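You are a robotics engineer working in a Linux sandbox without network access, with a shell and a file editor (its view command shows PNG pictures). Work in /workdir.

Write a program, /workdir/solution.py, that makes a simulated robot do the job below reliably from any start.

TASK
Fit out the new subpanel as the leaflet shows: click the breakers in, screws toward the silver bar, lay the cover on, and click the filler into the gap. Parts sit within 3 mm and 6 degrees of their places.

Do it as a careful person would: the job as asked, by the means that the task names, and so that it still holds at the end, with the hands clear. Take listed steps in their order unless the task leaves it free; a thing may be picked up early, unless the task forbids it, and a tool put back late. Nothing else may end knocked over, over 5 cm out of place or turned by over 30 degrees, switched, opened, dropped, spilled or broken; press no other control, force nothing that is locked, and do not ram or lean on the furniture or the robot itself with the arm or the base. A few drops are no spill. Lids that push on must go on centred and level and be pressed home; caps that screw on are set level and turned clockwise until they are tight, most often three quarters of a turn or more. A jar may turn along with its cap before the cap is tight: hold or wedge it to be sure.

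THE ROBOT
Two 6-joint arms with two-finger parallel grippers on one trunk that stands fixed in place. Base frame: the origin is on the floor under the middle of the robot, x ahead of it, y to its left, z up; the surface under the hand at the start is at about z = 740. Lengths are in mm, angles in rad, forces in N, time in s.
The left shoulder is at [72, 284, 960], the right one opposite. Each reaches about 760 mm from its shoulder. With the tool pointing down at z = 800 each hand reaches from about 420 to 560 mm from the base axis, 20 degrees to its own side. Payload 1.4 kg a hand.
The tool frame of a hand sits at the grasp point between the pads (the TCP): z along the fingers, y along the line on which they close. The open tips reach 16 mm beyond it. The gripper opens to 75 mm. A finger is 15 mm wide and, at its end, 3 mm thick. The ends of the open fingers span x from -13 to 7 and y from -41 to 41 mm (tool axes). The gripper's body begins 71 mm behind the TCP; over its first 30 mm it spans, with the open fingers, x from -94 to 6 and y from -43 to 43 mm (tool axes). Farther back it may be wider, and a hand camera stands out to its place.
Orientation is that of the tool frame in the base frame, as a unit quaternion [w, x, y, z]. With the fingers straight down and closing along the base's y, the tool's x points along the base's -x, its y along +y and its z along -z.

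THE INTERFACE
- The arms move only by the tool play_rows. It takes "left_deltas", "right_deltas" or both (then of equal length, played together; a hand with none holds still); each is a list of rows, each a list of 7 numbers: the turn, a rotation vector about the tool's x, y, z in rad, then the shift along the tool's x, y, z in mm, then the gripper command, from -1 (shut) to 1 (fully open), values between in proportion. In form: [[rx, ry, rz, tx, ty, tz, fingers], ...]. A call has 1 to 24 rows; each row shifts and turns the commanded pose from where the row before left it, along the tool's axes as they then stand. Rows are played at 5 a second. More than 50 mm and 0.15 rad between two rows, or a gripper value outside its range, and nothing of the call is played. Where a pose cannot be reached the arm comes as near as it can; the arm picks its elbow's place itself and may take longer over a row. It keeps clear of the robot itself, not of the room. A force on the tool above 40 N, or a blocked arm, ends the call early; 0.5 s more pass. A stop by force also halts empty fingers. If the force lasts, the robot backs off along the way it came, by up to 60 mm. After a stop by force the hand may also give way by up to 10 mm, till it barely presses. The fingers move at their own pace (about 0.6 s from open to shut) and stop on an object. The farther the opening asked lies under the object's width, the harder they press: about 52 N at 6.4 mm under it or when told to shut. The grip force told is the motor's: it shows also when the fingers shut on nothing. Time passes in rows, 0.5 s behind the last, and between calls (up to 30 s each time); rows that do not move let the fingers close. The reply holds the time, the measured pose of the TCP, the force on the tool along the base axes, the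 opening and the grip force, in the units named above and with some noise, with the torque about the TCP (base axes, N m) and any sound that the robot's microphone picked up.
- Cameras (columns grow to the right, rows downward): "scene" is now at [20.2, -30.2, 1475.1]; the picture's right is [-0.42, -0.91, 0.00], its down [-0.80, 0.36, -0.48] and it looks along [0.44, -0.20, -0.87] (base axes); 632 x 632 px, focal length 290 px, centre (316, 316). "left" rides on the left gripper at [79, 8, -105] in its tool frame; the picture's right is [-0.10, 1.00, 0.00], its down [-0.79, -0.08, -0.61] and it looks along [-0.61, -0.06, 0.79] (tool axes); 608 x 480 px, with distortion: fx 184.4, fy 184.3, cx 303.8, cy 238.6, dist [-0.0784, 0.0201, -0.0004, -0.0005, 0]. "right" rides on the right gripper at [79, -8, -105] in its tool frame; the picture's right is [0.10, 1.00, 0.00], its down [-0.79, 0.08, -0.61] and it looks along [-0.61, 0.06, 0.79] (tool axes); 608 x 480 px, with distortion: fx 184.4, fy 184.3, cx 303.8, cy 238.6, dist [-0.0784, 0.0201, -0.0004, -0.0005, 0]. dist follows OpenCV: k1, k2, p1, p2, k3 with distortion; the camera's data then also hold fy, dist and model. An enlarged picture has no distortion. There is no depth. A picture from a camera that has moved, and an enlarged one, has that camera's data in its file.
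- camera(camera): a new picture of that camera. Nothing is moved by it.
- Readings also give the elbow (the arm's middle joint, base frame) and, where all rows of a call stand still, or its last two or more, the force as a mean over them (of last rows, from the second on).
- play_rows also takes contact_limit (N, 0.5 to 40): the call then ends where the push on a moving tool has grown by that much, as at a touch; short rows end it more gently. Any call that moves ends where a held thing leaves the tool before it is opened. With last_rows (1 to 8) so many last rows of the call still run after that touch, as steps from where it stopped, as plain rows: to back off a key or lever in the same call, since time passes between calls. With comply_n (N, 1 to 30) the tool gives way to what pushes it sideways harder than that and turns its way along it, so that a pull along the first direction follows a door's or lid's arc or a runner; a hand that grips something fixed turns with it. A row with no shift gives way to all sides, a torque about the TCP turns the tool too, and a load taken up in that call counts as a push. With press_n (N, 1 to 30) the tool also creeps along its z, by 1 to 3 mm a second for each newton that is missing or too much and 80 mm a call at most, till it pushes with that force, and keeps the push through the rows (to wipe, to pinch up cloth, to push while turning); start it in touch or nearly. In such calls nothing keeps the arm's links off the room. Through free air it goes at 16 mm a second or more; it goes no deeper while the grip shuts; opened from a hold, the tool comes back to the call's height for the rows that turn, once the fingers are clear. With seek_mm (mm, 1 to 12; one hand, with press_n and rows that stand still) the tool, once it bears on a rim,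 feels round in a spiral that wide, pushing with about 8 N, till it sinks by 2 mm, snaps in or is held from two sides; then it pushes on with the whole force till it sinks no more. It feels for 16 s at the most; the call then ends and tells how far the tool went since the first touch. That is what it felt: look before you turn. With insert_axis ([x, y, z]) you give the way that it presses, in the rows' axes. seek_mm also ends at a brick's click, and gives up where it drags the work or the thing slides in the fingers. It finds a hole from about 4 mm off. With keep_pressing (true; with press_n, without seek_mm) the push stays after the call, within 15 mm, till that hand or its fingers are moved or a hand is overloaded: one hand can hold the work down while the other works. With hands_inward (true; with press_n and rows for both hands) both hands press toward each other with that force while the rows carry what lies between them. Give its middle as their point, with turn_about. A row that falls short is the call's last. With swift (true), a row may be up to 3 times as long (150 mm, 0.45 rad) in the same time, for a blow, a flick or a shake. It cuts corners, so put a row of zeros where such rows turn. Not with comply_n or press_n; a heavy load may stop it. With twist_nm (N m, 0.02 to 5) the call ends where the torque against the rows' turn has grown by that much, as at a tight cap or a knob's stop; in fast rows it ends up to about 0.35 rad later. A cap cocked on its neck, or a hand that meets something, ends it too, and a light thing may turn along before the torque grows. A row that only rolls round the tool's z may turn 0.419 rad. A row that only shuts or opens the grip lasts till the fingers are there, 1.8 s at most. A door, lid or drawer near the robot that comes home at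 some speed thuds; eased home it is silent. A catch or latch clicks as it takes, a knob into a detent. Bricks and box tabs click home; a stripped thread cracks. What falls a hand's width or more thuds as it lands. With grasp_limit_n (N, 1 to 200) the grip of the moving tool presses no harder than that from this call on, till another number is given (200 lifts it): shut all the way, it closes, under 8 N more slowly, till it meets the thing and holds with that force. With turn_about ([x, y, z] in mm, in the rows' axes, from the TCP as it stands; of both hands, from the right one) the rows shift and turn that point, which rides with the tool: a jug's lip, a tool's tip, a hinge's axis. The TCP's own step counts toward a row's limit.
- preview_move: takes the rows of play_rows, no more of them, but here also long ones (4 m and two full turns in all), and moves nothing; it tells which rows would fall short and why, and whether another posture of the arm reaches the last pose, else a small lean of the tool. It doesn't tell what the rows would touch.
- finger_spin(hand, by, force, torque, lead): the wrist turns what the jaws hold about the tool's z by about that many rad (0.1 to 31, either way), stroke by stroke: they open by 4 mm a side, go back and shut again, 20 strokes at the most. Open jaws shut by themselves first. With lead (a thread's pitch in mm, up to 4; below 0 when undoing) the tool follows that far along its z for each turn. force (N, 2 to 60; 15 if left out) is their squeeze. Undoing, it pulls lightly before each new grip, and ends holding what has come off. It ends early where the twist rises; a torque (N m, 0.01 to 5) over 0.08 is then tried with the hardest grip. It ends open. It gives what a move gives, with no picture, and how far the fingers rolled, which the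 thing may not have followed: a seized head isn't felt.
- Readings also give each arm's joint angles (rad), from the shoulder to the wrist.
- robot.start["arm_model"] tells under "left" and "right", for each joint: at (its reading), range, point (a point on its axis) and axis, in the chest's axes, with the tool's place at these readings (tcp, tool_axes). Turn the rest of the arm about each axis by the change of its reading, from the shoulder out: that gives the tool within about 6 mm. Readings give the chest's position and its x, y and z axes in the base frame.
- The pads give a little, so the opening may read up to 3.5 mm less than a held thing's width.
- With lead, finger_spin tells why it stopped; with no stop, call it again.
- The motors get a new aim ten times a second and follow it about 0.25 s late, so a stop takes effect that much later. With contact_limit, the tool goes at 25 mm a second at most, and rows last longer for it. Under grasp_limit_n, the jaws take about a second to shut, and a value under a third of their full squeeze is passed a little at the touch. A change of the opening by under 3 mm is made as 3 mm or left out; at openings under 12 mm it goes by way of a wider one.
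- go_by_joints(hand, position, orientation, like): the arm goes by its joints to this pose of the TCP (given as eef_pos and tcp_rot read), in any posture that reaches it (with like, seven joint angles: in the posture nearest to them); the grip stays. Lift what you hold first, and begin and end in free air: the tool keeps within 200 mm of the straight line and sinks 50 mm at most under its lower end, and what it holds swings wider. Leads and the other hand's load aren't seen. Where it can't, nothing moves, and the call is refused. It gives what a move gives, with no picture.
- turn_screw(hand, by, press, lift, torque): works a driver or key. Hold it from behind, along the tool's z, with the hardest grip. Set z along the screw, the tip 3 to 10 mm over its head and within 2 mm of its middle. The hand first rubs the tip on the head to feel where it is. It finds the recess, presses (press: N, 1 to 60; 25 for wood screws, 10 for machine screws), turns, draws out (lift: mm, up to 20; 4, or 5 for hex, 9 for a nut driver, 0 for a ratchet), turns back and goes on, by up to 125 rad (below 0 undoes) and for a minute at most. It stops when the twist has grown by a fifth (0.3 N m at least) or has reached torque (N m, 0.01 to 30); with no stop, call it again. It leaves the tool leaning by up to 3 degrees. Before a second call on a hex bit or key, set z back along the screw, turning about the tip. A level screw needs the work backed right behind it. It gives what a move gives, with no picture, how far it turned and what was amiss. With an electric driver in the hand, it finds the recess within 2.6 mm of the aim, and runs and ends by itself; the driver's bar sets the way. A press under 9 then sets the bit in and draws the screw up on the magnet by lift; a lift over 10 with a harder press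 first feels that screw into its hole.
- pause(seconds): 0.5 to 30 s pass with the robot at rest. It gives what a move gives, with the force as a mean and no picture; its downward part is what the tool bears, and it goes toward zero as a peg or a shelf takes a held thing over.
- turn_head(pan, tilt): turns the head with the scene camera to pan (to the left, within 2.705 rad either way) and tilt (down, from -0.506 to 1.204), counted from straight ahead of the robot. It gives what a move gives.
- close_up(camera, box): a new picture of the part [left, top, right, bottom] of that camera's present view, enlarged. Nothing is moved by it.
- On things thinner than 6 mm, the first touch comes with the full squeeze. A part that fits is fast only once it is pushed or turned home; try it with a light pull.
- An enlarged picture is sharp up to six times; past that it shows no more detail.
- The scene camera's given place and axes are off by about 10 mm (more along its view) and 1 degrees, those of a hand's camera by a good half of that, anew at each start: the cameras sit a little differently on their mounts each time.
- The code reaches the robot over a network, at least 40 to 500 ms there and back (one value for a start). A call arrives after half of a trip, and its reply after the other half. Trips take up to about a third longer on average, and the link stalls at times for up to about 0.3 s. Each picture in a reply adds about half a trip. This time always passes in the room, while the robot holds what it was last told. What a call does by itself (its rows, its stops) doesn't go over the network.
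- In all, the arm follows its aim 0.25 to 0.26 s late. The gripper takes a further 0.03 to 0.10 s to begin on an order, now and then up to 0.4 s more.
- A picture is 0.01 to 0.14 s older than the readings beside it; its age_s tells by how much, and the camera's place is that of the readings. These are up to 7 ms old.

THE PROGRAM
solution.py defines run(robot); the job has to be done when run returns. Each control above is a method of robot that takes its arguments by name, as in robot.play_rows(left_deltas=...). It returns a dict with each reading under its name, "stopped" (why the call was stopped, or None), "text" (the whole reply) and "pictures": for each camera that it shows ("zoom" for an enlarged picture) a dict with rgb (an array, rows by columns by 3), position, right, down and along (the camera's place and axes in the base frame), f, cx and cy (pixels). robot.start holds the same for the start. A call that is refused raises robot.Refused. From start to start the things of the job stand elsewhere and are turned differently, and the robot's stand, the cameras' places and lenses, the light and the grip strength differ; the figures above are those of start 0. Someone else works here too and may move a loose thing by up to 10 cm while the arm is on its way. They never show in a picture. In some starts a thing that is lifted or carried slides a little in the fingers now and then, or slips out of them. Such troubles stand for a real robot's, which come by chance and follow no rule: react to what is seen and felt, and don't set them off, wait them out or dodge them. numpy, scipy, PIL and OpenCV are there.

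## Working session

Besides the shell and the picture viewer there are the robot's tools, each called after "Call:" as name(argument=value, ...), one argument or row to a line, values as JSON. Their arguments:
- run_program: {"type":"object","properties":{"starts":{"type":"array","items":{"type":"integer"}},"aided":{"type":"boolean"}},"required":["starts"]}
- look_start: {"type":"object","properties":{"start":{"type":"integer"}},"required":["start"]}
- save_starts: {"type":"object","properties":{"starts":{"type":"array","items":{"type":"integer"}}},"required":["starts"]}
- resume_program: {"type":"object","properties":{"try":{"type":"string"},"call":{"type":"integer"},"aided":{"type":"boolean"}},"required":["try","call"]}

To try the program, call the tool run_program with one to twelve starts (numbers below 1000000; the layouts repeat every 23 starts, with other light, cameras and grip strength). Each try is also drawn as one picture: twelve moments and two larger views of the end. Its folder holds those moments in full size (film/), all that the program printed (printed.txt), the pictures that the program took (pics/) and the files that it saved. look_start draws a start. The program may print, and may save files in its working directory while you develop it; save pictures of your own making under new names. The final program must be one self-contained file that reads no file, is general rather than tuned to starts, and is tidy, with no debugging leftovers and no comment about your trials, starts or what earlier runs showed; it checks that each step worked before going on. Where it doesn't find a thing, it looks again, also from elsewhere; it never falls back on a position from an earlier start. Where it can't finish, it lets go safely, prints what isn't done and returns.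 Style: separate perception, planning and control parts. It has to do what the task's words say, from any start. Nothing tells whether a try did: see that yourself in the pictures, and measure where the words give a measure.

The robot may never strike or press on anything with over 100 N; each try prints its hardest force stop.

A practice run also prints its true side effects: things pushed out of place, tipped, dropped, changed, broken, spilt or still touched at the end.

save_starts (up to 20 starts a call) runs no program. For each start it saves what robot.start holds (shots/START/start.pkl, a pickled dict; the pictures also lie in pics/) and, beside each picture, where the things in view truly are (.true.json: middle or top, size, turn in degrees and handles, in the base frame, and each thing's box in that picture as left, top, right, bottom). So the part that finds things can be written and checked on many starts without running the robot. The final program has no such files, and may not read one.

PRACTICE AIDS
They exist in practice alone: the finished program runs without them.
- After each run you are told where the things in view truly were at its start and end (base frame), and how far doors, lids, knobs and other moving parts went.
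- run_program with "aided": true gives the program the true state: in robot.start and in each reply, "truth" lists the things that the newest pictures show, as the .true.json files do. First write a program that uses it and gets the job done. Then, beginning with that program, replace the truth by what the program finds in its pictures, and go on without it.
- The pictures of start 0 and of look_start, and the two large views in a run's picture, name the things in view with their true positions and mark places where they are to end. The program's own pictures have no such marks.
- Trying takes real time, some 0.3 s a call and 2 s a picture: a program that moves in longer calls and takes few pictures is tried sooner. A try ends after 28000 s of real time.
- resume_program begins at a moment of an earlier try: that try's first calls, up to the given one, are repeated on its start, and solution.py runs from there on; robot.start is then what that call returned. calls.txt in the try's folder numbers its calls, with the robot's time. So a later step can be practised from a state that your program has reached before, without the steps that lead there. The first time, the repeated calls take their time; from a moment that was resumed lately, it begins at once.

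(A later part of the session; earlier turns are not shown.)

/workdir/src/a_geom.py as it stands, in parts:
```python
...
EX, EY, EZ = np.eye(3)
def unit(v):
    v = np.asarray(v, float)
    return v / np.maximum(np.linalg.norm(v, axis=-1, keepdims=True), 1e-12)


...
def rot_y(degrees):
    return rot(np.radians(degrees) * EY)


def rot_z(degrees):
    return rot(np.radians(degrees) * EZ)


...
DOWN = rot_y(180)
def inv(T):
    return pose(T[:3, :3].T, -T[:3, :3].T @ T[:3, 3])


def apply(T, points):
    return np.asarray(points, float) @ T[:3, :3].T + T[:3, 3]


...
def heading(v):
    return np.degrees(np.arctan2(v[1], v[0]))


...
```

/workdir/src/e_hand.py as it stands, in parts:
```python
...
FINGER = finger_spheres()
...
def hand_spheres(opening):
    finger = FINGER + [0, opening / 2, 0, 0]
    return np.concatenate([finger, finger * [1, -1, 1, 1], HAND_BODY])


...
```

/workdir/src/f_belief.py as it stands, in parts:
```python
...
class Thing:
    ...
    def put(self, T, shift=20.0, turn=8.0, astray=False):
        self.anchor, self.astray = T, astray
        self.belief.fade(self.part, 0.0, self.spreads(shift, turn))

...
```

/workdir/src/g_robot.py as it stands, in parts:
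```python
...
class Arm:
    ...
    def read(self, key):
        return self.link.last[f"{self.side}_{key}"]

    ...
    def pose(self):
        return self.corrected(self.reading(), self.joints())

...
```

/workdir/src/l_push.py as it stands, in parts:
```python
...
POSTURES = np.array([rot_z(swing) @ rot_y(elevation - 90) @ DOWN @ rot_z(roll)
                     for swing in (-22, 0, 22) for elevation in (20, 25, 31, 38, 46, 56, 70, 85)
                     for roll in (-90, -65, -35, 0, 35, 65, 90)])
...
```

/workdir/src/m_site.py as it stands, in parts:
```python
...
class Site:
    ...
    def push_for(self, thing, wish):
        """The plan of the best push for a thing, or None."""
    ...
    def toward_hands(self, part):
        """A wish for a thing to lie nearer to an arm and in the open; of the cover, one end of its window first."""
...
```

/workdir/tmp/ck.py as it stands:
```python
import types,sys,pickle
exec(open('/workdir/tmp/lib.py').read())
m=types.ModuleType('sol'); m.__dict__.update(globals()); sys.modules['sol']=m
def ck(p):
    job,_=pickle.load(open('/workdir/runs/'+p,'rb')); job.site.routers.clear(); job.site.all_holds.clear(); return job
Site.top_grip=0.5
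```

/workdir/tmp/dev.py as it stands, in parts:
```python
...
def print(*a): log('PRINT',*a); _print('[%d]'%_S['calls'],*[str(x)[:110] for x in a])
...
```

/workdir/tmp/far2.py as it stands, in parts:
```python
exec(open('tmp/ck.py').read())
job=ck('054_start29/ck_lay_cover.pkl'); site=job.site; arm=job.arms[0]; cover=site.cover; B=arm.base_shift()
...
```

```bash
cd /workdir && for s in 16 17 19 5; do echo == $s; awk '/STEP.*lay_cover/{f=1} /STEP fit_filler/{f=0} f' runs/065_start$s/log.txt | grep "drag \|push \|feel\|pushed\|survey\|pick" | cut -c1-150; done; ls runs/065_start17 | head -20; cat m.py
```

```text
== 16
[1077 1456]   survey [('lea', [884, -149]), ('pan', [467, -18]), ('cov', [814, 341]), ('fil', [541, -548])]
[1077 1456]   drag left cover [814.  341.3 750.6] -> [704.  309.5 750.6] at [-60.1  -0.3  28.7]
[1090 1481]     feel left -8.0 [-10.6, -2.1, 6.3]
[1110 1505]   pushed to [710.1 310.2 750.6] -61
[1110 1505]   drag left cover [710.1 310.2 750.6] -> [582.8 336.5 750.7] at [ 0.4  1.  28.7]
[1128 1526]     feel left -8.9 [-6.7, 0.9, 8.9]
[1146 1550]   pushed to [582.9 332.2 750.7] -61
[1146 1550]   pick left cover N-33/108 [582.9 332.2 750.7]
[1170 1582]     feel left 0.9 [0.3, -0.1, -3.6]
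[1176 1588]     feel left 0.2 [-6.9, 3.4, -5.1]
[1188 1598]     feel left -2.2 [-0.6, -0.4, 5.8]
== 17
[885 1244]   survey [('lea', [893, -19]), ('pan', [531, -68]), ('cov', [806, 349]), ('fil', [473, -383])]
[885 1244]   drag left cover [806.3 349.  750.6] -> [676.5 355.1 750.7] at [117.5  -4.5  27.4]
[902 1269]     feel left -6.2 [-3.4, -0.7, 7.2]
[915 1284]   pushed to [796.2 345.7 750.7] 176
[915 1284]   drag left cover [796.2 345.7 750.7] -> [666.5 352.8 750.7] at [117.5  -4.6  27.4]
[933 1306]     feel left -7.8 [-1.8, 0.0, 9.7]
[946 1322]   pushed to [788.1 346.3 750.7] 177
[946 1322]   drag left cover [788.1 346.3 750.7] -> [658.4 352.8 750.7] at [117.5  -4.5  27.4]
[962 1341]     feel left -6.0 [0.7, 0.1, 7.1]
[985 1364]   survey [('lea', [892, -18]), ('pan', [530, -68]), ('cov', [787, 352]), ('fil', [473, -383])]
[985 1364]   drag left cover [786.7 351.7 750.7] -> [656.9 357.5 750.7] at [117.5  -4.6  27.4]
[1002 1390]     feel left -6.2 [1.6, 0.7, 7.9]
[1027 1416]   survey [('lea', [891, -17]), ('pan', [530, -68]), ('cov', [783, 352]), ('fil', [473, -383])]
[1027 1416]   drag left cover [782.6 352.4 750.7] -> [652.9 358.1 750.7] at [117.5  -4.6  27.4]
[1042 1441]     feel left -5.6 [-4.1, -0.6, 6.2]
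[1065 1464]   survey [('lea', [891, -17]), ('pan', [529, -68]), ('cov', [773, 353]), ('fil', [473, -383])]
[1065 1464]   drag left cover [773.3 353.3 750.7] -> [643.5 359.  750.7] at [117.5  -4.6  27.4]
[1083 1491]     feel left -6.3 [-1.4, -0.2, 7.1]
[1096 1508]   pushed to [762.8 354.1 750.7] 177
[1096 1508]   drag left cover [762.8 354.1 750.7] -> [633.1 359.9 750.7] at [117.5  -4.6  27.4]
[1115 1532]     feel left -8.2 [-5.2, -1.1, 12.5]
[1143 1562]   survey [('lea', [891, -16]), ('pan', [529, -68]), ('cov', [761, 355]), ('fil', [473, -383])]
[1143 1562]   drag left cover [761.4 355.2 750.7] -> [631.6 360.6 750.7] at [117.5  -4.6  27.4]
[1162 1591]     feel left -7.4 [-0.6, -0.7, 10.4]
[1178 1611]   pushed to [741.6 355.9 750.7] 177
[1178 1611]   drag left cover [741.6 355.9 750.7] -> [619.4 314.6 750.7] at [121.4  32.7  27.6]
[1195 1632]     feel left -6.6 [1.2, 0.2, 8.8]
[1219 1659]   survey [('lea', [890, -16]), ('pan', [529, -68]), ('cov', [749, 356]), ('fil', [473, -384])]
[1219 1659]   drag left cover [748.7 356.1 750.7] -> [628.3 313.5 750.7] at [121.5  26.3  27.6]
[1233 1682]     feel left -9.0 [-4.0, -0.3, 9.6]
[1253 1708]   pushed to [646.5 309.6 750.7] -180
[1253 1708]   pick left cover N+33/106 [646.5 309.6 750.7]
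[1282 1745]     feel left 4.4 [1.9, -1.3, 10.8]
[1286 1749]   pick right cover N+24/184 [ 317.9 -243.5  750.6]
[1317 1809]     feel left -0.9 [8.0, 1.9, -5.0]
[1323 1815]     feel left 0.8 [-9.9, -1.5, -5.4]
[1339 1830]     feel left -3.6 [1.8, -3.0, 6.1]
== 19
[1003 1260]   survey [('lea', [893, -128]), ('pan', [465, -31]), ('cov', [811, 341]), ('fil', [512, -417])]
[1003 1260]   drag left cover [811.  340.9 750.6] -> [687.  360.8 750.6] at [43.9  4.8 27.4]
[1024 1291]     feel left -8.3 [-4.0, 0.8, 8.2]
[1054 1322]   survey [('lea', [893, -128]), ('pan', [465, -31]), ('cov', [800, 341]), ('fil', [512, -416])]
[1054 1322]   drag left cover [800.5 341.4 750.6] -> [676.9 363.6 750.6] at [43.4  0.8 28.7]
[1076 1354]     feel left -9.3 [-3.3, 0.2, 5.9]
[1096 1377]   pushed to [680.4 357.  750.7] -129
[1096 1377]   drag left cover [680.4 357.  750.7] -> [550.8 356.  750.7] at [30.4  8.8 27.4]
[1107 1391]     feel left -3.5 [-5.8, -1.4, 9.3]
[1134 1420]   survey [('lea', [892, -127]), ('pan', [464, -31]), ('cov', [677, 360]), ('fil', [512, -416])]
[1134 1420]   drag left cover [676.9 360.1 750.7] -> [547.3 358.  750.7] at [30.5  8.8 27.4]
[1151 1446]     feel left -4.8 [0.3, 1.3, 10.0]
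[1179 1474]   survey [('lea', [892, -127]), ('pan', [464, -31]), ('cov', [669, 361]), ('fil', [512, -416])]
[1179 1474]   drag left cover [669.3 360.6 750.7] -> [539.8 359.  750.7] at [30.4  8.8 27.4]
[1199 1502]     feel left -5.6 [-5.3, -1.7, 11.9]
[1217 1524]   pushed to [661.  357.7 750.7] -129
[1217 1524]   drag left cover [661.  357.7 750.7] -> [531.4 357.4 750.7] at [30.3  8.9 27.4]
[1232 1543]     feel left -3.1 [-3.0, 0.8, 9.5]
[1257 1567]   survey [('lea', [891, -126]), ('pan', [463, -31]), ('cov', [655, 361]), ('fil', [512, -416])]
[1257 1567]   drag left cover [655.4 361.  750.7] -> [525.8 360.  750.7] at [30.3  8.9 27.4]
[1271 1590]     feel left -4.2 [-3.4, 0.0, 9.8]
[1295 1615]   survey [('lea', [891, -126]), ('pan', [463, -31]), ('cov', [649, 361]), ('fil', [512, -416])]
[1295 1615]   drag left cover [649.2 360.9 750.7] -> [519.6 359.7 750.7] at [30.3  8.9 27.4]
[1308 1636]     feel left -3.6 [-5.4, -0.9, 10.1]
[1322 1654]   pushed to [645.  360.8 750.7] -129
[1322 1654]   drag left cover [645.  360.8 750.7] -> [515.4 359.5 750.7] at [30.3  8.9 27.4]
[1334 1670]     feel left -3.6 [-4.5, -0.4, 9.2]
[1348 1688]   pushed to [640.9 360.5 750.7] -128
[1348 1688]   drag left cover [640.9 360.5 750.7] -> [511.3 359.  750.7] at [28.   3.4 27.6]
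[1365 1709]     feel left -7.6 [-2.0, -0.2, 6.5]
[1387 1736]   pushed to [513.4 355.3 750.7] -132
[1387 1736]   pick left cover N+0/140 [513.4 355.3 750.7]
[1411 1768]     feel left 0.1 [4.8, -2.6, 9.1]
[1415 1773]   pick left cover N-33/108 [362.  319.4 750.6]
[1442 1813]     feel left -2.6 [7.7, -6.2, -5.0]
[1448 1819]     feel left 0.5 [1.0, -0.5, -3.8]
[1461 1830]     feel left -2.4 [3.3, -0.3, 9.8]
== 5
[960 1397]   survey [('lea', [859, -308]), ('pan', [449, -224]), ('cov', [776, 151]), ('fil', [717, -606])]
[960 1397]   drag left cover [776.2 151.4 750.6] -> [654.4 152.5 750.6] at [-50.6   9.4  27.4]
[976 1428]     feel left -8.1 [-10.3, 0.6, 8.5]
[997 1456]   pushed to [656.5 151.3 750.6] -82
[997 1456]   drag left cover [656.5 151.3 750.6] -> [529.3 177.9 750.6] at [-1.2  1.2 27.6]
[1016 1481]     feel left -9.7 [-6.0, 2.8, 8.6]
[1036 1510]   pushed to [529.4 176.  750.6] -81
[1036 1510]   pick left cover N-12/149 [529.4 176.  750.6]
[1060 1545]     feel left -0.5 [-2.8, 1.9, 9.7]
[1064 1550]   pick right cover N+0/150 [357.7  94.3 750.6]
[1093 1609]     feel left -0.1 [3.3, 0.9, -5.0]
[1098 1614]     feel left -0.4 [-3.1, -0.9, -3.8]
[1110 1626]     feel left -1.9 [7.7, 1.4, 8.6]
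calls.txt
ck_choose_order.pkl
ck_clear_hands.pkl
ck_fit_breaker1.5.pkl
ck_fit_breaker10.pkl
ck_fit_breaker3.pkl
ck_fit_breaker4.pkl
ck_fit_breaker5.pkl
ck_fit_breaker6.pkl
ck_fit_breaker8.pkl
ck_fit_breaker9.pkl
ck_fit_filler.pkl
ck_lay_cover.pkl
ck_make_panel_handy.pkl
ck_prepare.pkl
film
film.png
log.txt
n001.jpg
n002.jpg
import sys,glob
from PIL import Image
run=glob.glob(f'/workdir/runs/{sys.argv[1]}*')[0]; cols=int(sys.argv[2]); W=int(sys.argv[3]); ids=[]
for a in sys.argv[4:]:
    if '-' in a: x,y=a.split('-'); ids+=range(int(x),int(y)+1)
    else: ids.append(int(a))
ims=[Image.open(f'{run}/n{i:03d}.jpg') for i in ids]; H=int(W*480/608)
M=Image.new('RGB',(W*min(cols,len(ims)),H*((len(ims)+cols-1)//cols)))
for k,i in enumerate(ims): M.paste(i.resize((W,H),Image.LANCZOS),((k%cols)*W,(k//cols)*H))
M.save('/workdir/tmp/a.png')
```

```bash
cd /workdir && cat src/e_hand.py | head -80; grep -n "^DOWN\|^PAD\|^OPEN\|^BACK_OFF\|^TABLE" src/*.py; grep -n "def shortfall" -A4 src/*.py
```

```text
# ======================================================================================
# The hand and the arm as spheres, for clearance
# ======================================================================================

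OPEN = 75.0
TIP = 15.0
PAD = np.array([3.0, 0.0, TIP - 5])


def finger_back(z):
    """Where a finger's slanted edge lies along the tool's x."""
    return np.interp(z, (-52, -35, -2, 8, 14), (-92, -52, -18, -7, -3))


def finger_spheres():
    """x, y beyond the pad, z and radius of the spheres that fill one finger."""
    spheres = []
    for z in (13.5, 10.5, 7, 3, -2, -8, -15, -23, -32, -42, -52):
        radius = np.interp(z, (-52, -32, -15, 13.5), (13, 8, 4.5, 1.5))
        back = finger_back(z)
        count = int(np.ceil((8 - back - 2 * radius) / (1.6 * radius + 1))) + 1
        spheres += [(x, radius, z, radius) for x in np.linspace(back + radius, 8 - radius, count)]
    return np.array(spheres)


FINGER = finger_spheres()
HAND_BODY = np.array([(x, y, -78, 13) for x in (-83, -57, -31, -5) for y in (-32, 0, 32)]
                     + [(-44, 0, -105, 33), (-80, 0, -100, 17), (-44, 0, -135, 35), (-44, 0, -178, 58)]
                     + [(x, 0, -112, 10) for x in (0, 20, 40, 60)] + [(86, 0, -111, 25)], float)
SIGHT_LINE = np.linspace([64, 0, -80, 9], [19, 0, -13, 3], 8)


def hand_spheres(opening):
    finger = FINGER + [0, opening / 2, 0, 0]
    return np.concatenate([finger, finger * [1, -1, 1, 1], HAND_BODY])


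def link_spheres(skeleton):
    """Spheres along upper arm and forearm, and in the motor that juts out from the wrist, for a stack of skeletons."""
    shoulder, elbow, wrist = (skeleton[:, k, None] for k in range(3))
    t = np.linspace(0, 1, 5)[:, None]
    centres = [shoulder + t[2:-1] * (elbow - shoulder), elbow + t * (wrist - elbow), skeleton[:, 3:]]
    return np.concatenate(centres, 1), np.array([55, 55, 62, 52, 48, 48, 52, 42, 42], float)


def hand_solids(opening):
    """Convex solids that hold the fingers and their rail, as planes in the tool frame."""
    finger = np.array([[0, -1, 0, 0.5], [1, 0, 0, 9], [0, 0, 1, 15], [0, 0, -1, 75],
                       [-0.62, 0, 0.78, 12.5], [0, 0.92, 0.39, 9]])
    finger[:, 3] += finger[:, 1] * opening / 2
    rail = Block((-100, 10), sym(max(45, opening / 2 + 30)), (-90, -58)).planes()
    return np.array([finger, finger * [1, -1, 1, 1], rail])
src/a_geom.py:60:DOWN = rot_y(180)
src/d_parts.py:5:TABLE = 740.0
src/e_hand.py:5:OPEN = 75.0
src/e_hand.py:7:PAD = np.array([3.0, 0.0, TIP - 5])
src/j_route.py:5:BACK_OFF = 35.0
src/j_route.py:114:def shortfall(value, least, ample):
src/j_route.py-115-    """A cost that grows as a margin shrinks, and has no bound under the least one."""
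src/j_route.py-116-    return np.where(value < least, np.inf, np.maximum(ample - value, 0) ** 2 / (ample - least) ** 2)
src/j_route.py-117-
src/j_route.py-118-
```

```bash
cd /workdir && python m.py 065_start17 3 520 131 137 141 179 181 190
```

```text
(no output)
```

View /workdir/tmp/a.png

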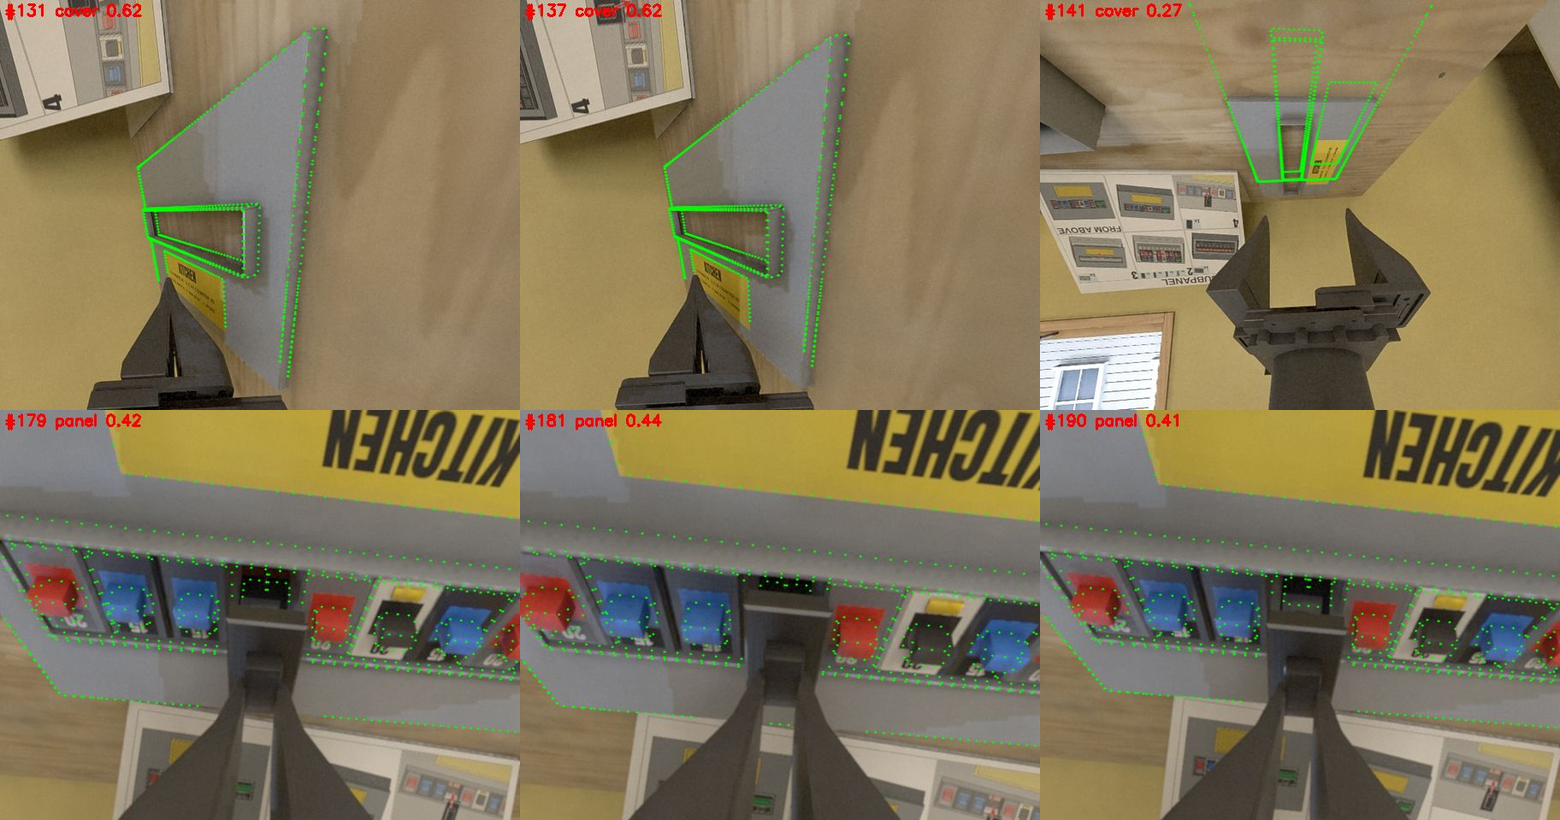

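```bash
cd /workdir && cat > tmp/ramp.py <<'P'
exec(open('tmp/ck.py').read())
job=ck('065_start17/ck_lay_cover.pkl'); site=job.site; arm=job.arms[0]; cover=site.cover
F=hand_spheres(0)[:2*len(FINGER)]
def profile(R,n):
    c=F[:,:3]@R.T; r=F[:,3]; s=c@n; z=c[:,2]
    tipk=(z-r)[F[:,2]>5].min(); s0=(s+r).max()
    out=[]
    for back in (4,8,12,16,24,32):
        d=np.abs(s-(s0-back)); m=d<r+1.5
        out.append((z[m]-np.sqrt(np.maximum(r[m]**2-np.maximum(d[m]-1.5,0)**2,0))).min()-tipk)
    return np.round(out,1)
names=[(s,e,r) for s in (-22,0,22) for e in (20,25,31,38,46,56,70,85) for r in (-90,-65,-35,0,35,65,90)]
for e in (20,25,31,38,46):
    for r in (90,65,50,35,0):
        R=rot_y(e-90)@DOWN@rot_z(r); H=hand_spheres(0); c=H[:,:3]@R.T; low=c[:,2]-H[:,3]; tip=low[H[:,2]>5].min()
        print(e,r,profile(R,EX),'body',round((low[2*len(FINGER):]).min()-tip,1))
for (x,y,h,ok) in [(806,349,177,0),(741.6,355.9,177,0),(748.7,356.1,177,1),(811,341,-116,0),(800.5,341.4,-117,1),(680,357,-129,0),(641,360.5,-128,1),(814,341,-80,1),(710,310,-61,1),(776,151,-95,1),(656,151,-82,1)]:
    cover.put(pose(rot_z(h),[x,y,740]),1,1)
    p=site.push_for(cover,site.toward_hands(cover)); a,face,tools,exp=p; R=tools[1][:3,:3]
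    k=np.abs(rot_z(heading(face.point-a.kin.base))@POSTURES-R).sum((1,2)).argmin()
    way=unit((tools[1]-tools[-1])[:3,3]*[1,1,0])
    print((x,y,h),ok,names[k],face.drags,apply(inv(cover.T),tools[1][:3,3]).round(1),'n',profile(R,face.normal),'way',profile(R,way))
P
python tmp/ramp.py
```

```text
20 90 [0.  0.7 1.4 2.1 3.  3.9] body -8.9
20 65 [0.  0.6 1.3 2.1 4.1 5.4] body -11.2
20 50 [0.  0.7 1.5 2.4 4.8 6.4] body -27.9
20 35 [0.  0.8 1.7 2.8 5.6 7.4] body -41.3
20 0 [0.  1.  2.2 3.6 7.2 9.6] body -55.6
25 90 [0.  0.9 2.1 3.  4.8 6.4] body -0.5
25 65 [0.  0.8 1.8 2.9 5.8 7.7] body -0.1
25 50 [0.  0.9 2.  3.2 6.6 8.7] body -16.2
25 35 [0.  0.9 2.2 3.6 7.3 9.7] body -29.1
25 0 [ 0.   1.2  2.7  4.4  8.9 11.9] body -42.9
31 90 [0.  1.1 2.7 4.2 6.9 9.4] body 9.5
31 65 [ 0.   1.1  2.4  3.9  7.9 10.5] body 13.0
31 50 [ 0.   0.4  2.6  4.2  8.6 11.4] body -2.2
31 35 [ 0.1  0.1  2.8  4.5  9.3 12.3] body -14.5
31 0 [ 0.   0.2  3.3  5.3 10.8 14.6] body -27.5
38 90 [ 0.   1.4  3.5  5.7  9.3 13.2] body 20.8
38 65 [ 0.   0.5  3.1  5.  10.1 13.8] body 26.9
38 50 [ 0.2  0.   3.3  5.3 10.8 14.5] body 13.8
38 35 [ 4.4  0.   0.3  3.4  8.4 15.1] body 2.5
38 0 [98.6  4.9  0.1  0.1  6.4 12.9] body -9.5
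46 90 [ 0.   1.7  4.5  8.4 12.4 18.4] body 33.1
46 65 [ 0.1  0.1  3.8  6.2 12.5 18.4] body 38.5
46 50 [83.9  4.8  1.3  0.   6.4 13. ] body 31.4
46 35 [92.4 79.6 74.3  5.9  0.   6.6] body 21.4
46 0 [97.4 95.5 79.  76.4  3.9  1.4] body 10.8
(806, 349, 177) 0 (-22, 20, -90) True [125.9  -9.6  30.8] n [0.  0.4 0.9 1.5 3.  3.5] way [0.  0.4 0.9 1.5 3.  3.3]
(741.6, 355.9, 177) 0 (-22, 25, -90) True [129.3  27.3  31.9] n [0.  0.7 1.4 2.3 4.8 6.3] way [31.7 13.3  8.4  6.3  0.   0.7]
(748.7, 356.1, 177) 1 (-22, 25, -90) True [129.3  27.3  31.9] n [0.  0.7 1.4 2.3 4.8 6.3] way [31.7 13.3  8.4  6.3  0.   0.7]
(811, 341, -116) 0 (-22, 20, 90) True [47.7 -4.3 30.8] n [0.  0.5 1.2 1.7 3.  3.9] way [0.  0.4 0.9 1.4 2.3 3.7]
(800.5, 341.4, -117) 1 (-22, 20, 65) True [47.  -7.8 33.3] n [0.  0.6 1.2 2.  4.1 5.4] way [0.  0.8 1.9 2.6 4.1 5.4]
(680, 357, -129) 0 (-22, 20, -90) True [-11.2  -0.5  30.8] n [0.  0.2 0.9 1.3 2.1 3. ] way [0.  0.4 0.9 1.5 3.  3. ]
(641, 360.5, -128) 1 (-22, 20, -90) True [-11.2  -0.5  30.8] n [0.  0.2 0.9 1.3 2.1 3. ] way [0.  0.4 0.9 1.4 3.  3. ]
(814, 341, -80) 1 (-22, 20, 65) True [-61.3  -9.6  33.3] n [0.  0.8 1.9 2.8 4.1 5.5] way [0.  0.8 1.9 2.6 4.1 5.4]
(710, 310, -61) 1 (0, 20, -65) True [-6.2 -5.6 33.3] n [1.2 0.  0.6 2.  4.1 5.4] way [0.  0.8 1.9 2.6 4.1 5.4]
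(776, 151, -95) 1 (-22, 20, 90) True [-115.3   -1.1   30.8] n [0.  0.4 0.9 1.4 2.1 3. ] way [0.  0.1 0.9 1.2 2.1 3. ]
(656, 151, -82) 1 (0, 31, -35) True [-4.1 -8.2 37.1] n [79.   4.   0.   0.4  5.   9.6] way [ 0.   1.3  2.8  4.6  9.3 12.5]
```

```bash
cd /workdir && cat src/h_eyes.py; sed -n 1,200p src/c_track.py
```

```text
# ======================================================================================
# Perception: keeping track of things
# ======================================================================================

RESTING = np.r_[0.3, 0.3, 0.4, np.radians([0.3, 0.3, 0.3])]
NO_SOLIDS = np.zeros((0, 6, 4))


def zoom_box(lens, local, least):
    """The part of a picture that holds some points given in the camera's frame."""
    size = np.array([lens.width, lens.height], float)
    pixels = np.clip(lens.pixels(local[local[:, 2] > 0.35 * np.linalg.norm(local, axis=1)]), 0, size)
    if not len(pixels):
        return None
    share = np.clip((np.ptp(pixels, axis=0) / size).max(), least, 0.9)
    middle = np.clip((pixels.min(0) + pixels.max(0)) / 2, share * size / 2, (1 - share / 2) * size)
    return [*(middle - share * size / 2), *(middle + share * size / 2)]


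def padded(points, margin):
    return (points[:, None] + margin * np.concatenate([np.eye(3), -np.eye(3)])).reshape(-1, 3)


def calibrate_mount(arm):
    """Find the camera's true place on the hand from the outline of the fingers."""
    view = arm.snapshot([204, 170, 404, 328])
    view.T, outline = arm.mount_told, finger_outline(arm.read("finger_gap"))
    depths = [pose(None, view.T[:3, 2] * d) for d in range(-18, 19, 3)]
    fit = max((fit_shape(view, outline, T, freedom(6, 0.4), (8, 4, 3), pivot=view.T[:3, 3], prior=np.eye(4))
               for _, T in EdgeMaps(view, 3).best_shifts(outline, depths, 80)[:4]), key=lambda f: f.score)
    if fit.score > 0.6:
        arm.mount = inv(fit.T) @ arm.mount_told
    return fit.score > 0.6


class Eyes:
    """Keeps the belief about the things in step with what the cameras see."""

    def __init__(self, belief, things):
        self.belief, self.things = belief, things
        self.rng = np.random.default_rng(0)

    def screens(self, sensor, view, but):
        """Solids that may hide a thing from a camera."""
        solids = [sensor.screens(view, but)]
        for thing in self.things:
            if thing is not but and thing.anchor is not None:
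                solids.append(moved_solids(thing.shape.solids, thing.T, 1.0))
        return np.concatenate(solids)

    def is_free(self, point):
        """Whether a point of the table lies outside the footprints of all known things."""
        footprints = [cv2.convexHull(t.corners[:, :2].astype(np.float32)) for t in self.things if t.anchor is not None]
        return all(cv2.pointPolygonTest(footprint, point[:2].tolist(), True) < -6 for footprint in footprints)

    def shoot(self, arm, points, margin):
        camera = arm.pose() @ arm.mount
        return arm.snapshot(zoom_box(arm.lens, apply(inv(camera), padded(points, margin)), 0.25))

    def doubt(self, sensor, thing):
        return np.linalg.norm(self.belief.relation(sensor, thing, RESTING)[1][:, :3], 2)

    def best_fit(self, view, shape, T, spread, pivot, solids, slides=()):
        """The best fit within the spread round a pose; slides are tried along a shape that repeats in x."""
        refine = lambda start, reaches: fit_shape(view, shape, start, spread, reaches, solids, pivot, T)
        span = 3.5 * np.linalg.norm(spread[:, :3], 2) * view.f[0] / np.linalg.norm(pivot - view.T[:3, 3])
        starts = [T]
        if span > 8:
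            trials = [T] + [nudged(T, x @ spread, pivot) for x in self.rng.normal(size=(24 if span < 60 else 60, 6))]
            starts += [found for _, found in EdgeMaps(view, 3).best_shifts(shape, trials, min(span, 150), solids)[:3]]
        fits = [refine(start, (8, 4, 3)) for start in starts]
        fit = max((f for f in fits if f.sought > 0.35 * max(g.sought for g in fits)), key=lambda f: f.merit)
        if len(slides) and fit.score:
            poses = [shifted(fit.T, fit.T[:3, 0] * d) for d in slides]
            best = poses[Edges(view, shape, fit.T, 0, solids).ratings(poses).argmax()]
            fit = max(fit, refine(best, (3, 2)), key=lambda f: f.merit)
        return fit

    def look(self, sensor, thing, view=None, least=0.4):
        """Find a resting thing near where it is expected. Gives the picture, or None if it is not there."""
        if view is None:
            view = self.shoot(sensor, thing.corners, 20 + 2.5 * self.doubt(sensor, thing))
        solids = self.screens(sensor, view, thing)
        slides = np.arange(-30, 30.1, 0.75) if thing.kind == "panel" else ()
        for last in (False, True):
            H, spread = self.belief.relation(sensor, thing, RESTING)
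            fit = self.best_fit(view, thing.shape, thing.T, spread, thing.middle, solids, slides)
            if last or fit.merit < 0.2 or not thing.reconsider(view, fit, solids):
                break
        if fit.merit < least:
            return None
        self.belief.absorb(H, spread, fit.step, fit.information)
        sensor.aim(view)
        thing.examine(view, self.screens(sensor, view, thing))
        return view

    def choose(self, arm, thing, finds):
        """Of some (worth, pose) finds at one spot, put a thing at the one that a hand's camera bears out best."""
        view = self.shoot(arm, apply(finds[0][1], thing.shape.corners), 45)
        solids, totals = self.screens(arm, view, thing), []
        for worth, T in finds:
            thing.put(T, 8, 5, astray=True)
            spread = self.belief.relation(arm, thing, RESTING)[1]
            fit = self.best_fit(view, thing.shape, T, spread, thing.middle, solids)
            totals.append(worth + fit.merit + fit.found)
        T = finds[int(np.argmax(totals))][1]
        level = levelled(thing.shape, T)
        thing.put(T if level is None else level, 8, 5, astray=level is None)
        thing.forget()
        return view if max(totals) > 2.0 else None

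    def look_in_hand(self, arm, view=None, doubt=1.0):
        """Find how the load sits between the fingers."""
        shape = arm.load.shape
        if view is None:
            view = self.shoot(arm, apply(arm.pose() @ arm.hold, shape.corners), 15)
        spread = freedom((2 * doubt, 0.4, 2 * doubt), (1, 3 * doubt, 1), view.tool[:3, :3])
        fit = self.best_fit(view, shape, view.tool @ arm.hold, spread, apply(view.tool, PAD),
                            self.screens(arm, view, arm.load))
        if fit.merit < 0.35:
            return None
        arm.hold = inv(view.tool) @ fit.T
        return view
# ======================================================================================
# Perception: pictures, shapes and the fitting of a shape's edges to a picture
# ======================================================================================

EDGE_WORTH = 0.15


class View:
    """A picture and the camera that took it."""

    def __init__(self, picture, T=None):
        self.rgb = picture["rgb"]
        self.height, self.width = self.rgb.shape[:2]
        self.f = np.array([picture["f"], picture.get("fy", picture["f"])], float)
        self.centre = np.array([picture["cx"], picture["cy"]], float) - 0.5
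        self.dist = np.array(picture.get("dist", np.zeros(5)), float)
        u, _, vt = np.linalg.svd(np.stack([picture[k] for k in ("right", "down", "along")], 1))
        self.told = pose(u @ vt, picture["position"])
        self.T = self.told if T is None else T
        self.tone = blurred(np.log(self.rgb.astype(np.float32) + 24), 0.7)

    def pixels(self, local):
        """Pixels of points given in the camera's own frame."""
        xy = local[..., :2] / np.maximum(local[..., 2:], 1e-3)
        if self.dist.any():
            k1, k2, p1, p2, _ = self.dist
            x, y = xy[..., 0], xy[..., 1]
            r2 = x * x + y * y
            scale = 1 + k1 * r2 + k2 * r2 * r2
            xy = np.stack([x * scale + 2 * p1 * x * y + p2 * (r2 + 2 * x * x),
                           y * scale + p1 * (r2 + 2 * y * y) + 2 * p2 * x * y], -1)
        return xy * self.f + self.centre

    def project(self, points):
        return self.pixels(apply(inv(self.T), points))

    def inside(self, pixels, margin=2):
        return ((pixels >= margin) & (pixels <= np.array([self.width, self.height]) - 1 - margin)).all(-1)

    def on_plane(self, pixels, height):
        """Where the rays through undistorted pixels meet a level plane."""
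        xy = (np.asarray(pixels, float) - self.centre) / self.f
        rays = np.concatenate([xy, np.ones_like(xy[..., :1])], -1) @ self.T[:3, :3].T
        return self.T[:3, 3] + rays * (height - self.T[2, 3]) / rays[..., 2:]

    def sample(self, image, pixels):
        flat = np.asarray(pixels, np.float32).reshape(-1, 2)
        rows = -(-len(flat) // 1024)
        grid = np.resize(flat, (max(rows, 1), 1024, 2))
        values = cv2.remap(image, grid, None, cv2.INTER_LINEAR, borderMode=cv2.BORDER_REPLICATE)
        values = values.reshape(grid.shape[0] * 1024, -1)[:len(flat)]
        return values.reshape(np.shape(pixels)[:-1] + image.shape[2:])


class Block:
    """A box with edges bevelled along x, y, z. Trust weighs its edges in a fit; at 0 it only hides."""

    def __init__(self, x, y, z, bevel=0.0, trust=1.0, frame=None):
        self.low, self.high = np.array([x, y, z], float).T
        self.bevel, self.trust = np.broadcast_to(bevel, 3), trust
        self.frame = np.eye(4) if frame is None else frame
        self.middle = apply(self.frame, (self.low + self.high) / 2)
        self.half = (self.high - self.low) / 2
        self.axes = self.frame[:3, :3]

    def moved(self, T):
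        return Block(*np.stack([self.low, self.high], 1), self.bevel, self.trust, T @ self.frame)

    def depth(self, points):
        """Signed distance of points from the box."""
        d = np.abs((points - self.middle) @ self.axes) - self.half
        return np.linalg.norm(np.maximum(d, 0), axis=-1) + np.minimum(d.max(-1), 0)

    def planes(self):
        normals = np.concatenate([self.axes.T, -self.axes.T])
        return np.column_stack([normals, normals @ self.middle + np.tile(self.half, 2)])

    def corners(self):
        signs = np.array([[a, b, c] for a in (-1, 1) for b in (-1, 1) for c in (-1, 1)])
        return self.middle + (signs * self.half) @ self.axes.T

    def skin(self, step, inset):
        """Points spread over the faces, and the normal at each."""
        points, normals = [], []
        for k, sign in itertools.product(range(3), (1, -1)):
            lines = [np.linspace(inset - h, h - inset, 2 + int(2 * h / step)) for h in self.half]
            lines[k] = [sign * self.half[k]]
            points.append(np.stack(np.meshgrid(*lines), -1).reshape(-1, 3) @ self.axes.T + self.middle)
            normals.append(np.tile(sign * self.axes[:, k], (len(points[-1]), 1)))
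        return np.concatenate(points), np.concatenate(normals)


def patch(x, y, z, tint=(0, 0, 0), trust=1.0, side=1):
    """The outline of a flat mark; the one of x, y, z that is a single number names its plane.

    The tint tells in which colours the mark outshines its ground, where that is known.
    """
    spans = [np.broadcast_to(np.array(v, float), 2) for v in (x, y, z)]
    flat = int(np.argmin([abs(s[1] - s[0]) for s in spans]))
    a, b = [(flat + 1) % 3, (flat + 2) % 3][::side]
    corners = np.zeros((4, 3))
    corners[:, flat] = spans[flat][0]
    corners[:, a], corners[:, b] = spans[a][[0, 1, 1, 0]], spans[b][[0, 0, 1, 1]]
    return [(corners[k], corners[(k + 1) % 4], side * np.eye(3)[flat], trust, unit(tint)) for k in range(4)]


class Shape:
    """A rigid thing made of blocks and marks, with points spread along its edges."""

    def __init__(self, blocks, marks=(), spacing=4.0):
        self.blocks, self.marks, self.spacing = blocks, list(marks), spacing
        self.solids = np.array([b.planes() for b in blocks])
        self.corners = np.concatenate([b.corners() for b in blocks])
        self.middle = (self.corners.min(0) + self.corners.max(0)) / 2
        self.size = np.linalg.norm(np.ptp(self.corners, axis=0))
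        rows = []
        for block in blocks:
            if block.trust:
                rows += [row + (np.zeros(3),) for row in self.block_edges(block)]
        for start, end, normal, trust, tint in marks:
            rows += [(p, unit(end - start), normal, normal, 0, trust, tint) for p in self.spread(start, end)]
        self.plain = blocks[0].skin(0.3 * np.median(blocks[0].half), 0.5 * blocks[0].half.min())
        self.points, self.tangents, self.face_a, self.face_b, self.bevel, self.trust, self.tints = (
            np.array(column, float) for column in zip(*rows))

    def joined(self, other, T):
        """This shape with another fixed to it at pose T."""
        marks = [(*apply(T, [a, b]), T[:3, :3] @ normal, *rest) for a, b, normal, *rest in other.marks]
        return Shape(self.blocks + [b.moved(T) for b in other.blocks], self.marks + marks, self.spacing)

    def spread(self, start, end):
        count = max(1, round(np.linalg.norm(end - start) / self.spacing))
        return start + np.outer((np.arange(count) + 0.5) / count, end - start)

    def depth(self, points):
        return np.min([b.depth(points) for b in self.blocks], 0)

    def block_edges(self, block):
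        rows = []
        for k in range(3):
            i, j = (k + 1) % 3, (k + 2) % 3
            along = block.axes[:, k]
            if block.half[k] < 2:
                continue
            for a in (block.axes[:, i], -block.axes[:, i]):
                for b in (block.axes[:, j], -block.axes[:, j]):
                    middle = block.middle + a * block.half[i] + b * block.half[j]
                    points = self.spread(middle - along * block.half[k], middle + along * block.half[k])
                    beside_a, beside_b, beyond = (self.depth(points + 0.2 * d) < 0 for d in (a - b, b - a, a + b))
                    for p, sa, sb, sc in zip(points, beside_a, beside_b, beyond):
                        if not (sa or sb or sc):
                            rows.append((p, along, a, b, block.bevel[k], block.trust))
                        elif sc and sa != sb:
                            face = a if sb else b
                            rows.append((p + 0.05 * (face - (b if sb else a)), along, face, face, 0, 0.3 * block.trust))
        return rows

    def edges_seen(self, eye, solids=None):
        """Indices, places and weights of the edge points that an eye in the shape's frame sees."""
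        toward = unit(eye - self.points)
        a, b = np.sum(toward * self.face_a, 1), np.sum(toward * self.face_b, 1)
        front = np.maximum(a, b) > 0.03
        both = np.minimum(a, b) > 0.03
        share = np.where(both, 0.5, ((a > b) == (a + b > 0)).astype(float))[:, None]
        points = self.points - self.bevel[:, None] * (share * self.face_a + (1 - share) * self.face_b)
        index = np.flatnonzero(front)
        starts = (self.points + 0.15 * (self.face_a + self.face_b))[index]
        hidden = blocked(starts, eye, self.solids)
        if solids is not None and len(solids):
            hidden |= blocked(starts, eye, solids)
        index = index[~hidden]
        weights = self.trust * np.where(both & (self.bevel > 0), 0.5, 1.0)
        return index, points[index], weights[index]


def mismatch(shape, A, B):
    """How far a shape's corners at one pose lie from the nearest of them at another, at the most."""
    return np.linalg.norm(apply(A, shape.corners)[:, None] - apply(B, shape.corners), axis=-1).min(1).max()


def moved_solids(solids, T, grow=0.0):
    normals = solids[..., :3] @ T[:3, :3].T
    return np.concatenate([normals, (solids[..., 3] + normals @ T[:3, 3] + grow)[..., None]], -1)


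def hindrance(points, eye, solids):
    """How far (0 to 1) along the line from each point to the eye the last of the convex solids ends."""
    normals, offsets = solids[..., :3].astype(np.float32), solids[..., 3].astype(np.float32)
    out_start = np.einsum("skd,pd->psk", normals, points.astype(np.float32), optimize=True) - offsets
    out_eye = normals @ eye.astype(np.float32) - offsets
    change = out_start - out_eye
    t = out_start / np.where(np.abs(change) < 1e-6, 1e-6, change)
    enter = np.maximum(np.where(change > -1e-6, t, 0).max(-1), 0)
    leave = np.minimum(np.where(change <= -1e-6, t, 1).min(-1), 1)
    return np.where(enter < leave, leave, 0).max(-1)


def blocked(points, eye, solids):
    return hindrance(points, eye, solids) > 0
```

```bash
cd /workdir && for d in runs/05[0-9]_* runs/06[0-9]_*; do [ -f $d/log.txt ] && grep -q "STEP fit_filler" $d/log.txt && echo $d $(awk '/STEP fit_filler/{f=1} f' $d/log.txt | grep "look \(left\|right\) panel" | sed 's/.*merit \([0-9.]*\).*/\1/' | tr '\n' ' '); done; echo; grep -h "look \(left\|right\) panel.*FAILED" runs/05[0-9]_*/log.txt runs/06[0-9]_*/log.txt | cut -c1-140 | head -20; sed -n 200,330p src/c_track.py
```

```text
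runs/050_start23 0.72 0.50 0.52 0.55 0.70 0.55 0.52 0.71 0.54 0.51 0.71 0.54 0.54 0.70 0.54 0.54 0.70 0.54 0.53 0.72 0.52 0.53
runs/054_start23 0.70 0.54 0.50 0.69 0.49 0.50
runs/054_start27 0.68 0.48 0.50
runs/054_start28 0.73 0.66 0.64
runs/054_start30 0.59 0.56 0.55 0.61 0.58 0.58
runs/054_start33 0.75 0.66 0.67
runs/054_start34 0.71 0.65 0.66
runs/054_start49 0.74 0.63 0.63
runs/056_start29 0.52 0.43 0.44 0.52 0.43 0.44
runs/065_start16 0.66 0.49 0.48
runs/065_start17 0.57 0.42 0.40 0.56 0.43 0.45 0.50 0.40 0.55 0.41 0.41
runs/065_start19 0.67 0.53 0.56 0.64 0.50 0.53
runs/065_start5 0.68 0.57 0.57

[1383 1892]     look right panel #181 sc 0.44 least 0.40 merit 0.40 moved [ 1.8 -1.4 -1.7] 0.7deg   FAILED
[1430 1947]     look right panel #190 sc 0.41 least 0.41 merit 0.40 moved [ 1.2 -0.3 -1.1] 0.3deg   FAILED


def outline_mask(size, pixels):
    """Which pixels of a picture lie within the outline of some."""
    outline = cv2.convexHull(np.round(pixels).astype(np.int32))
    return cv2.fillConvexPoly(np.zeros(size, np.uint8), outline, 1) > 0


def blurred(image, width):
    return cv2.GaussianBlur(image, (0, 0), width)


def face_pixels(view, shape, T, skin, solids):
    """The pixels of those points on a shape's faces that are seen."""
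    points, normals = skin
    eye = apply(inv(T), view.T[:3, 3])
    points = (points + 0.2 * normals)[np.sum(normals * unit(eye - points), 1) > 0.15]
    seen = ~blocked(points, eye, shape.solids)
    if solids is not None and len(solids):
        seen &= ~blocked(apply(T, points), view.T[:3, 3], solids)
    pixels = view.project(apply(T, points[seen]))
    return pixels[view.inside(pixels)]


def saturate(contrast):
    return contrast ** 2 / (contrast ** 2 + 0.14 ** 2)


class Edges:
    """The visible edge points of a shape at one pose, and the picture's edges across each."""

    def __init__(self, view, shape, T, reach, solids=None):
        self.view = view
        to_shape = inv(T)
        others = None if solids is None or not len(solids) else moved_solids(solids, to_shape)
        index, points, weights = shape.edges_seen(apply(to_shape, view.T[:3, 3]), others)
        local = inv(view.T) @ T
        here = apply(local, points)
        pixels = view.pixels(here)
        along = view.pixels(apply(local, points + 0.5 * shape.tangents[index])) - pixels
        length = 2 * shape.spacing * np.linalg.norm(along, axis=1)
        keep = (here[:, 2] > 25) & view.inside(pixels) & (length > 0.8)
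        self.tints, self.points, self.pixels = shape.tints[index[keep]], points[keep], pixels[keep]
        self.weights = weights[keep] * np.minimum(length[keep] / 4, 1)
        self.along, self.length = unit(along[keep]), length[keep]
        self.across = self.along[:, ::-1] * [-1, 1]
        self.reach = reach

    def search(self, choices=4):
        """Offsets (px) and strengths (0 to 1) of the strongest edges across each point."""
        steps = np.arange(-self.reach - 2, self.reach + 3, dtype=float)
        spread = np.linspace(-0.5, 0.5, 5) * np.clip(self.length, 3, 12)[:, None]
        grid = (self.pixels[:, None, None] + steps[:, None, None] * self.across[:, None, None]
                + spread[:, None, :, None] * self.along[:, None, None])
        profile = np.sort(self.view.sample(self.view.tone, grid), 2)[:, :, 1:-1].mean(2)
        slope = self.contrast(profile[:, :-2] - profile[:, 2:])
        left, middle, right = slope[:, :-2], slope[:, 1:-1], slope[:, 2:]
        peaks = np.where((middle > left) & (middle >= right), middle, 0)
        shift = 0.5 * (left - right) / np.minimum(left - 2 * middle + right, -1e-6)
        best = np.argsort(-peaks, 1)[:, :choices]
        offsets = np.take_along_axis(steps[2:-2] + np.clip(shift, -0.5, 0.5), best, 1)
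        peaks = np.take_along_axis(peaks, best, 1)
        return offsets, saturate(peaks)

    def contrast(self, steps):
        """How much each point's steps in tone look like the edge expected there."""
        tinted = np.maximum(np.einsum("psc,pc->ps", steps, self.tints), 0)
        return np.where(self.tints.any(1)[:, None], tinted, np.linalg.norm(steps, axis=-1))

    def ratings(self, poses):
        """The share of these points that lie on an edge of the picture, for each of some poses nearby."""
        pixels = np.stack([self.view.project(apply(T, self.points)) for T in poses], 1)
        side = lambda k: self.view.sample(self.view.tone, pixels + k * self.across[:, None])
        strength = saturate(self.contrast(side(-1) - side(1))) * self.view.inside(pixels)
        return self.weights @ strength / max(self.weights.sum(), 1e-9)

    def offsets(self, T):
        return np.sum((self.view.project(apply(T, self.points)) - self.pixels) * self.across, 1)


class Fit:
    """A fitted pose, with the shares of edges that were sought and found. Quality needs them in every direction."""

    def __init__(self, T, step, information, found=0.0, sought=1e-6, least=0.0):
        self.T, self.step, self.information = T, step, information
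        self.found, self.sought, self.score = found, sought, found / sought
        self.merit = self.score - 0.004 * step @ step
        self.quality = min(self.score, 1.25 * least)


def fit_shape(view, shape, T, freedom, reaches=(12, 5, 3), solids=None, pivot=None, prior=None):
    """Refine a pose. The rows of freedom are the allowed shifts and turns, each one spread long."""
    prior = T if prior is None else prior
    pivot = apply(prior, shape.middle) if pivot is None else pivot
    place = lambda x: nudged(prior, x @ freedom, pivot)
    x = np.linalg.lstsq(freedom.T, twist_between(prior, T, pivot), rcond=None)[0]
    identity = np.eye(len(x))
    for reach in reaches:
        edges = Edges(view, shape, place(x), reach, solids)
        if edges.weights.sum() < 4:
            return Fit(prior, 0 * x, identity)
        found, strength = edges.search()
        J = np.stack([edges.offsets(place(x + 1e-2 * e)) / 1e-2 for e in identity], 1)
        weights = edges.weights * EDGE_WORTH
        start = x.copy()
        for width in np.geomspace(0.55 * reach, max(0.2 * reach, 0.7), 7):
            miss = found - (J @ (x - start))[:, None]
            belief = strength * np.exp(-0.5 * (miss / width) ** 2)
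            share = belief / (belief.sum(1, keepdims=True) + 0.15) * weights[:, None] / min(width, 2) ** 2
            information = (J.T * share.sum(1)) @ J + identity
            x = x + np.linalg.solve(information, J.T @ (share * miss).sum(1) - x)
    miss = found - (J @ (x - start))[:, None]
    support = (strength * np.exp(-0.5 * (miss / 1.3) ** 2)).max(1) * edges.weights
    met, sought = ((edges.across.T * w) @ edges.across for w in (support, edges.weights))
    least = np.linalg.eigvals(np.linalg.solve(sought + np.eye(2), met)).real.min()
    whole = shape.trust.sum()
    return Fit(place(x), x, information, support.sum() / whole, edges.weights.sum() / whole, least)


def freedom(shift=(0, 0, 0), turn=(0, 0, 0), axes=np.eye(3)):
    """Allowed shifts (mm) along and turns (degrees) about the columns of axes."""
    shift, turn = np.broadcast_to(shift, 3), np.radians(np.broadcast_to(turn, 3))
    rows = [np.r_[s * a, 0, 0, 0] for s, a in zip(shift, axes.T) if s]
    return np.array(rows + [np.r_[0, 0, 0, t * a] for t, a in zip(turn, axes.T) if t])


class EdgeMaps:
    """A shrunk picture's edges by direction, to try many poses quickly. The last map counts against any edge."""

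    BINS = 12
```

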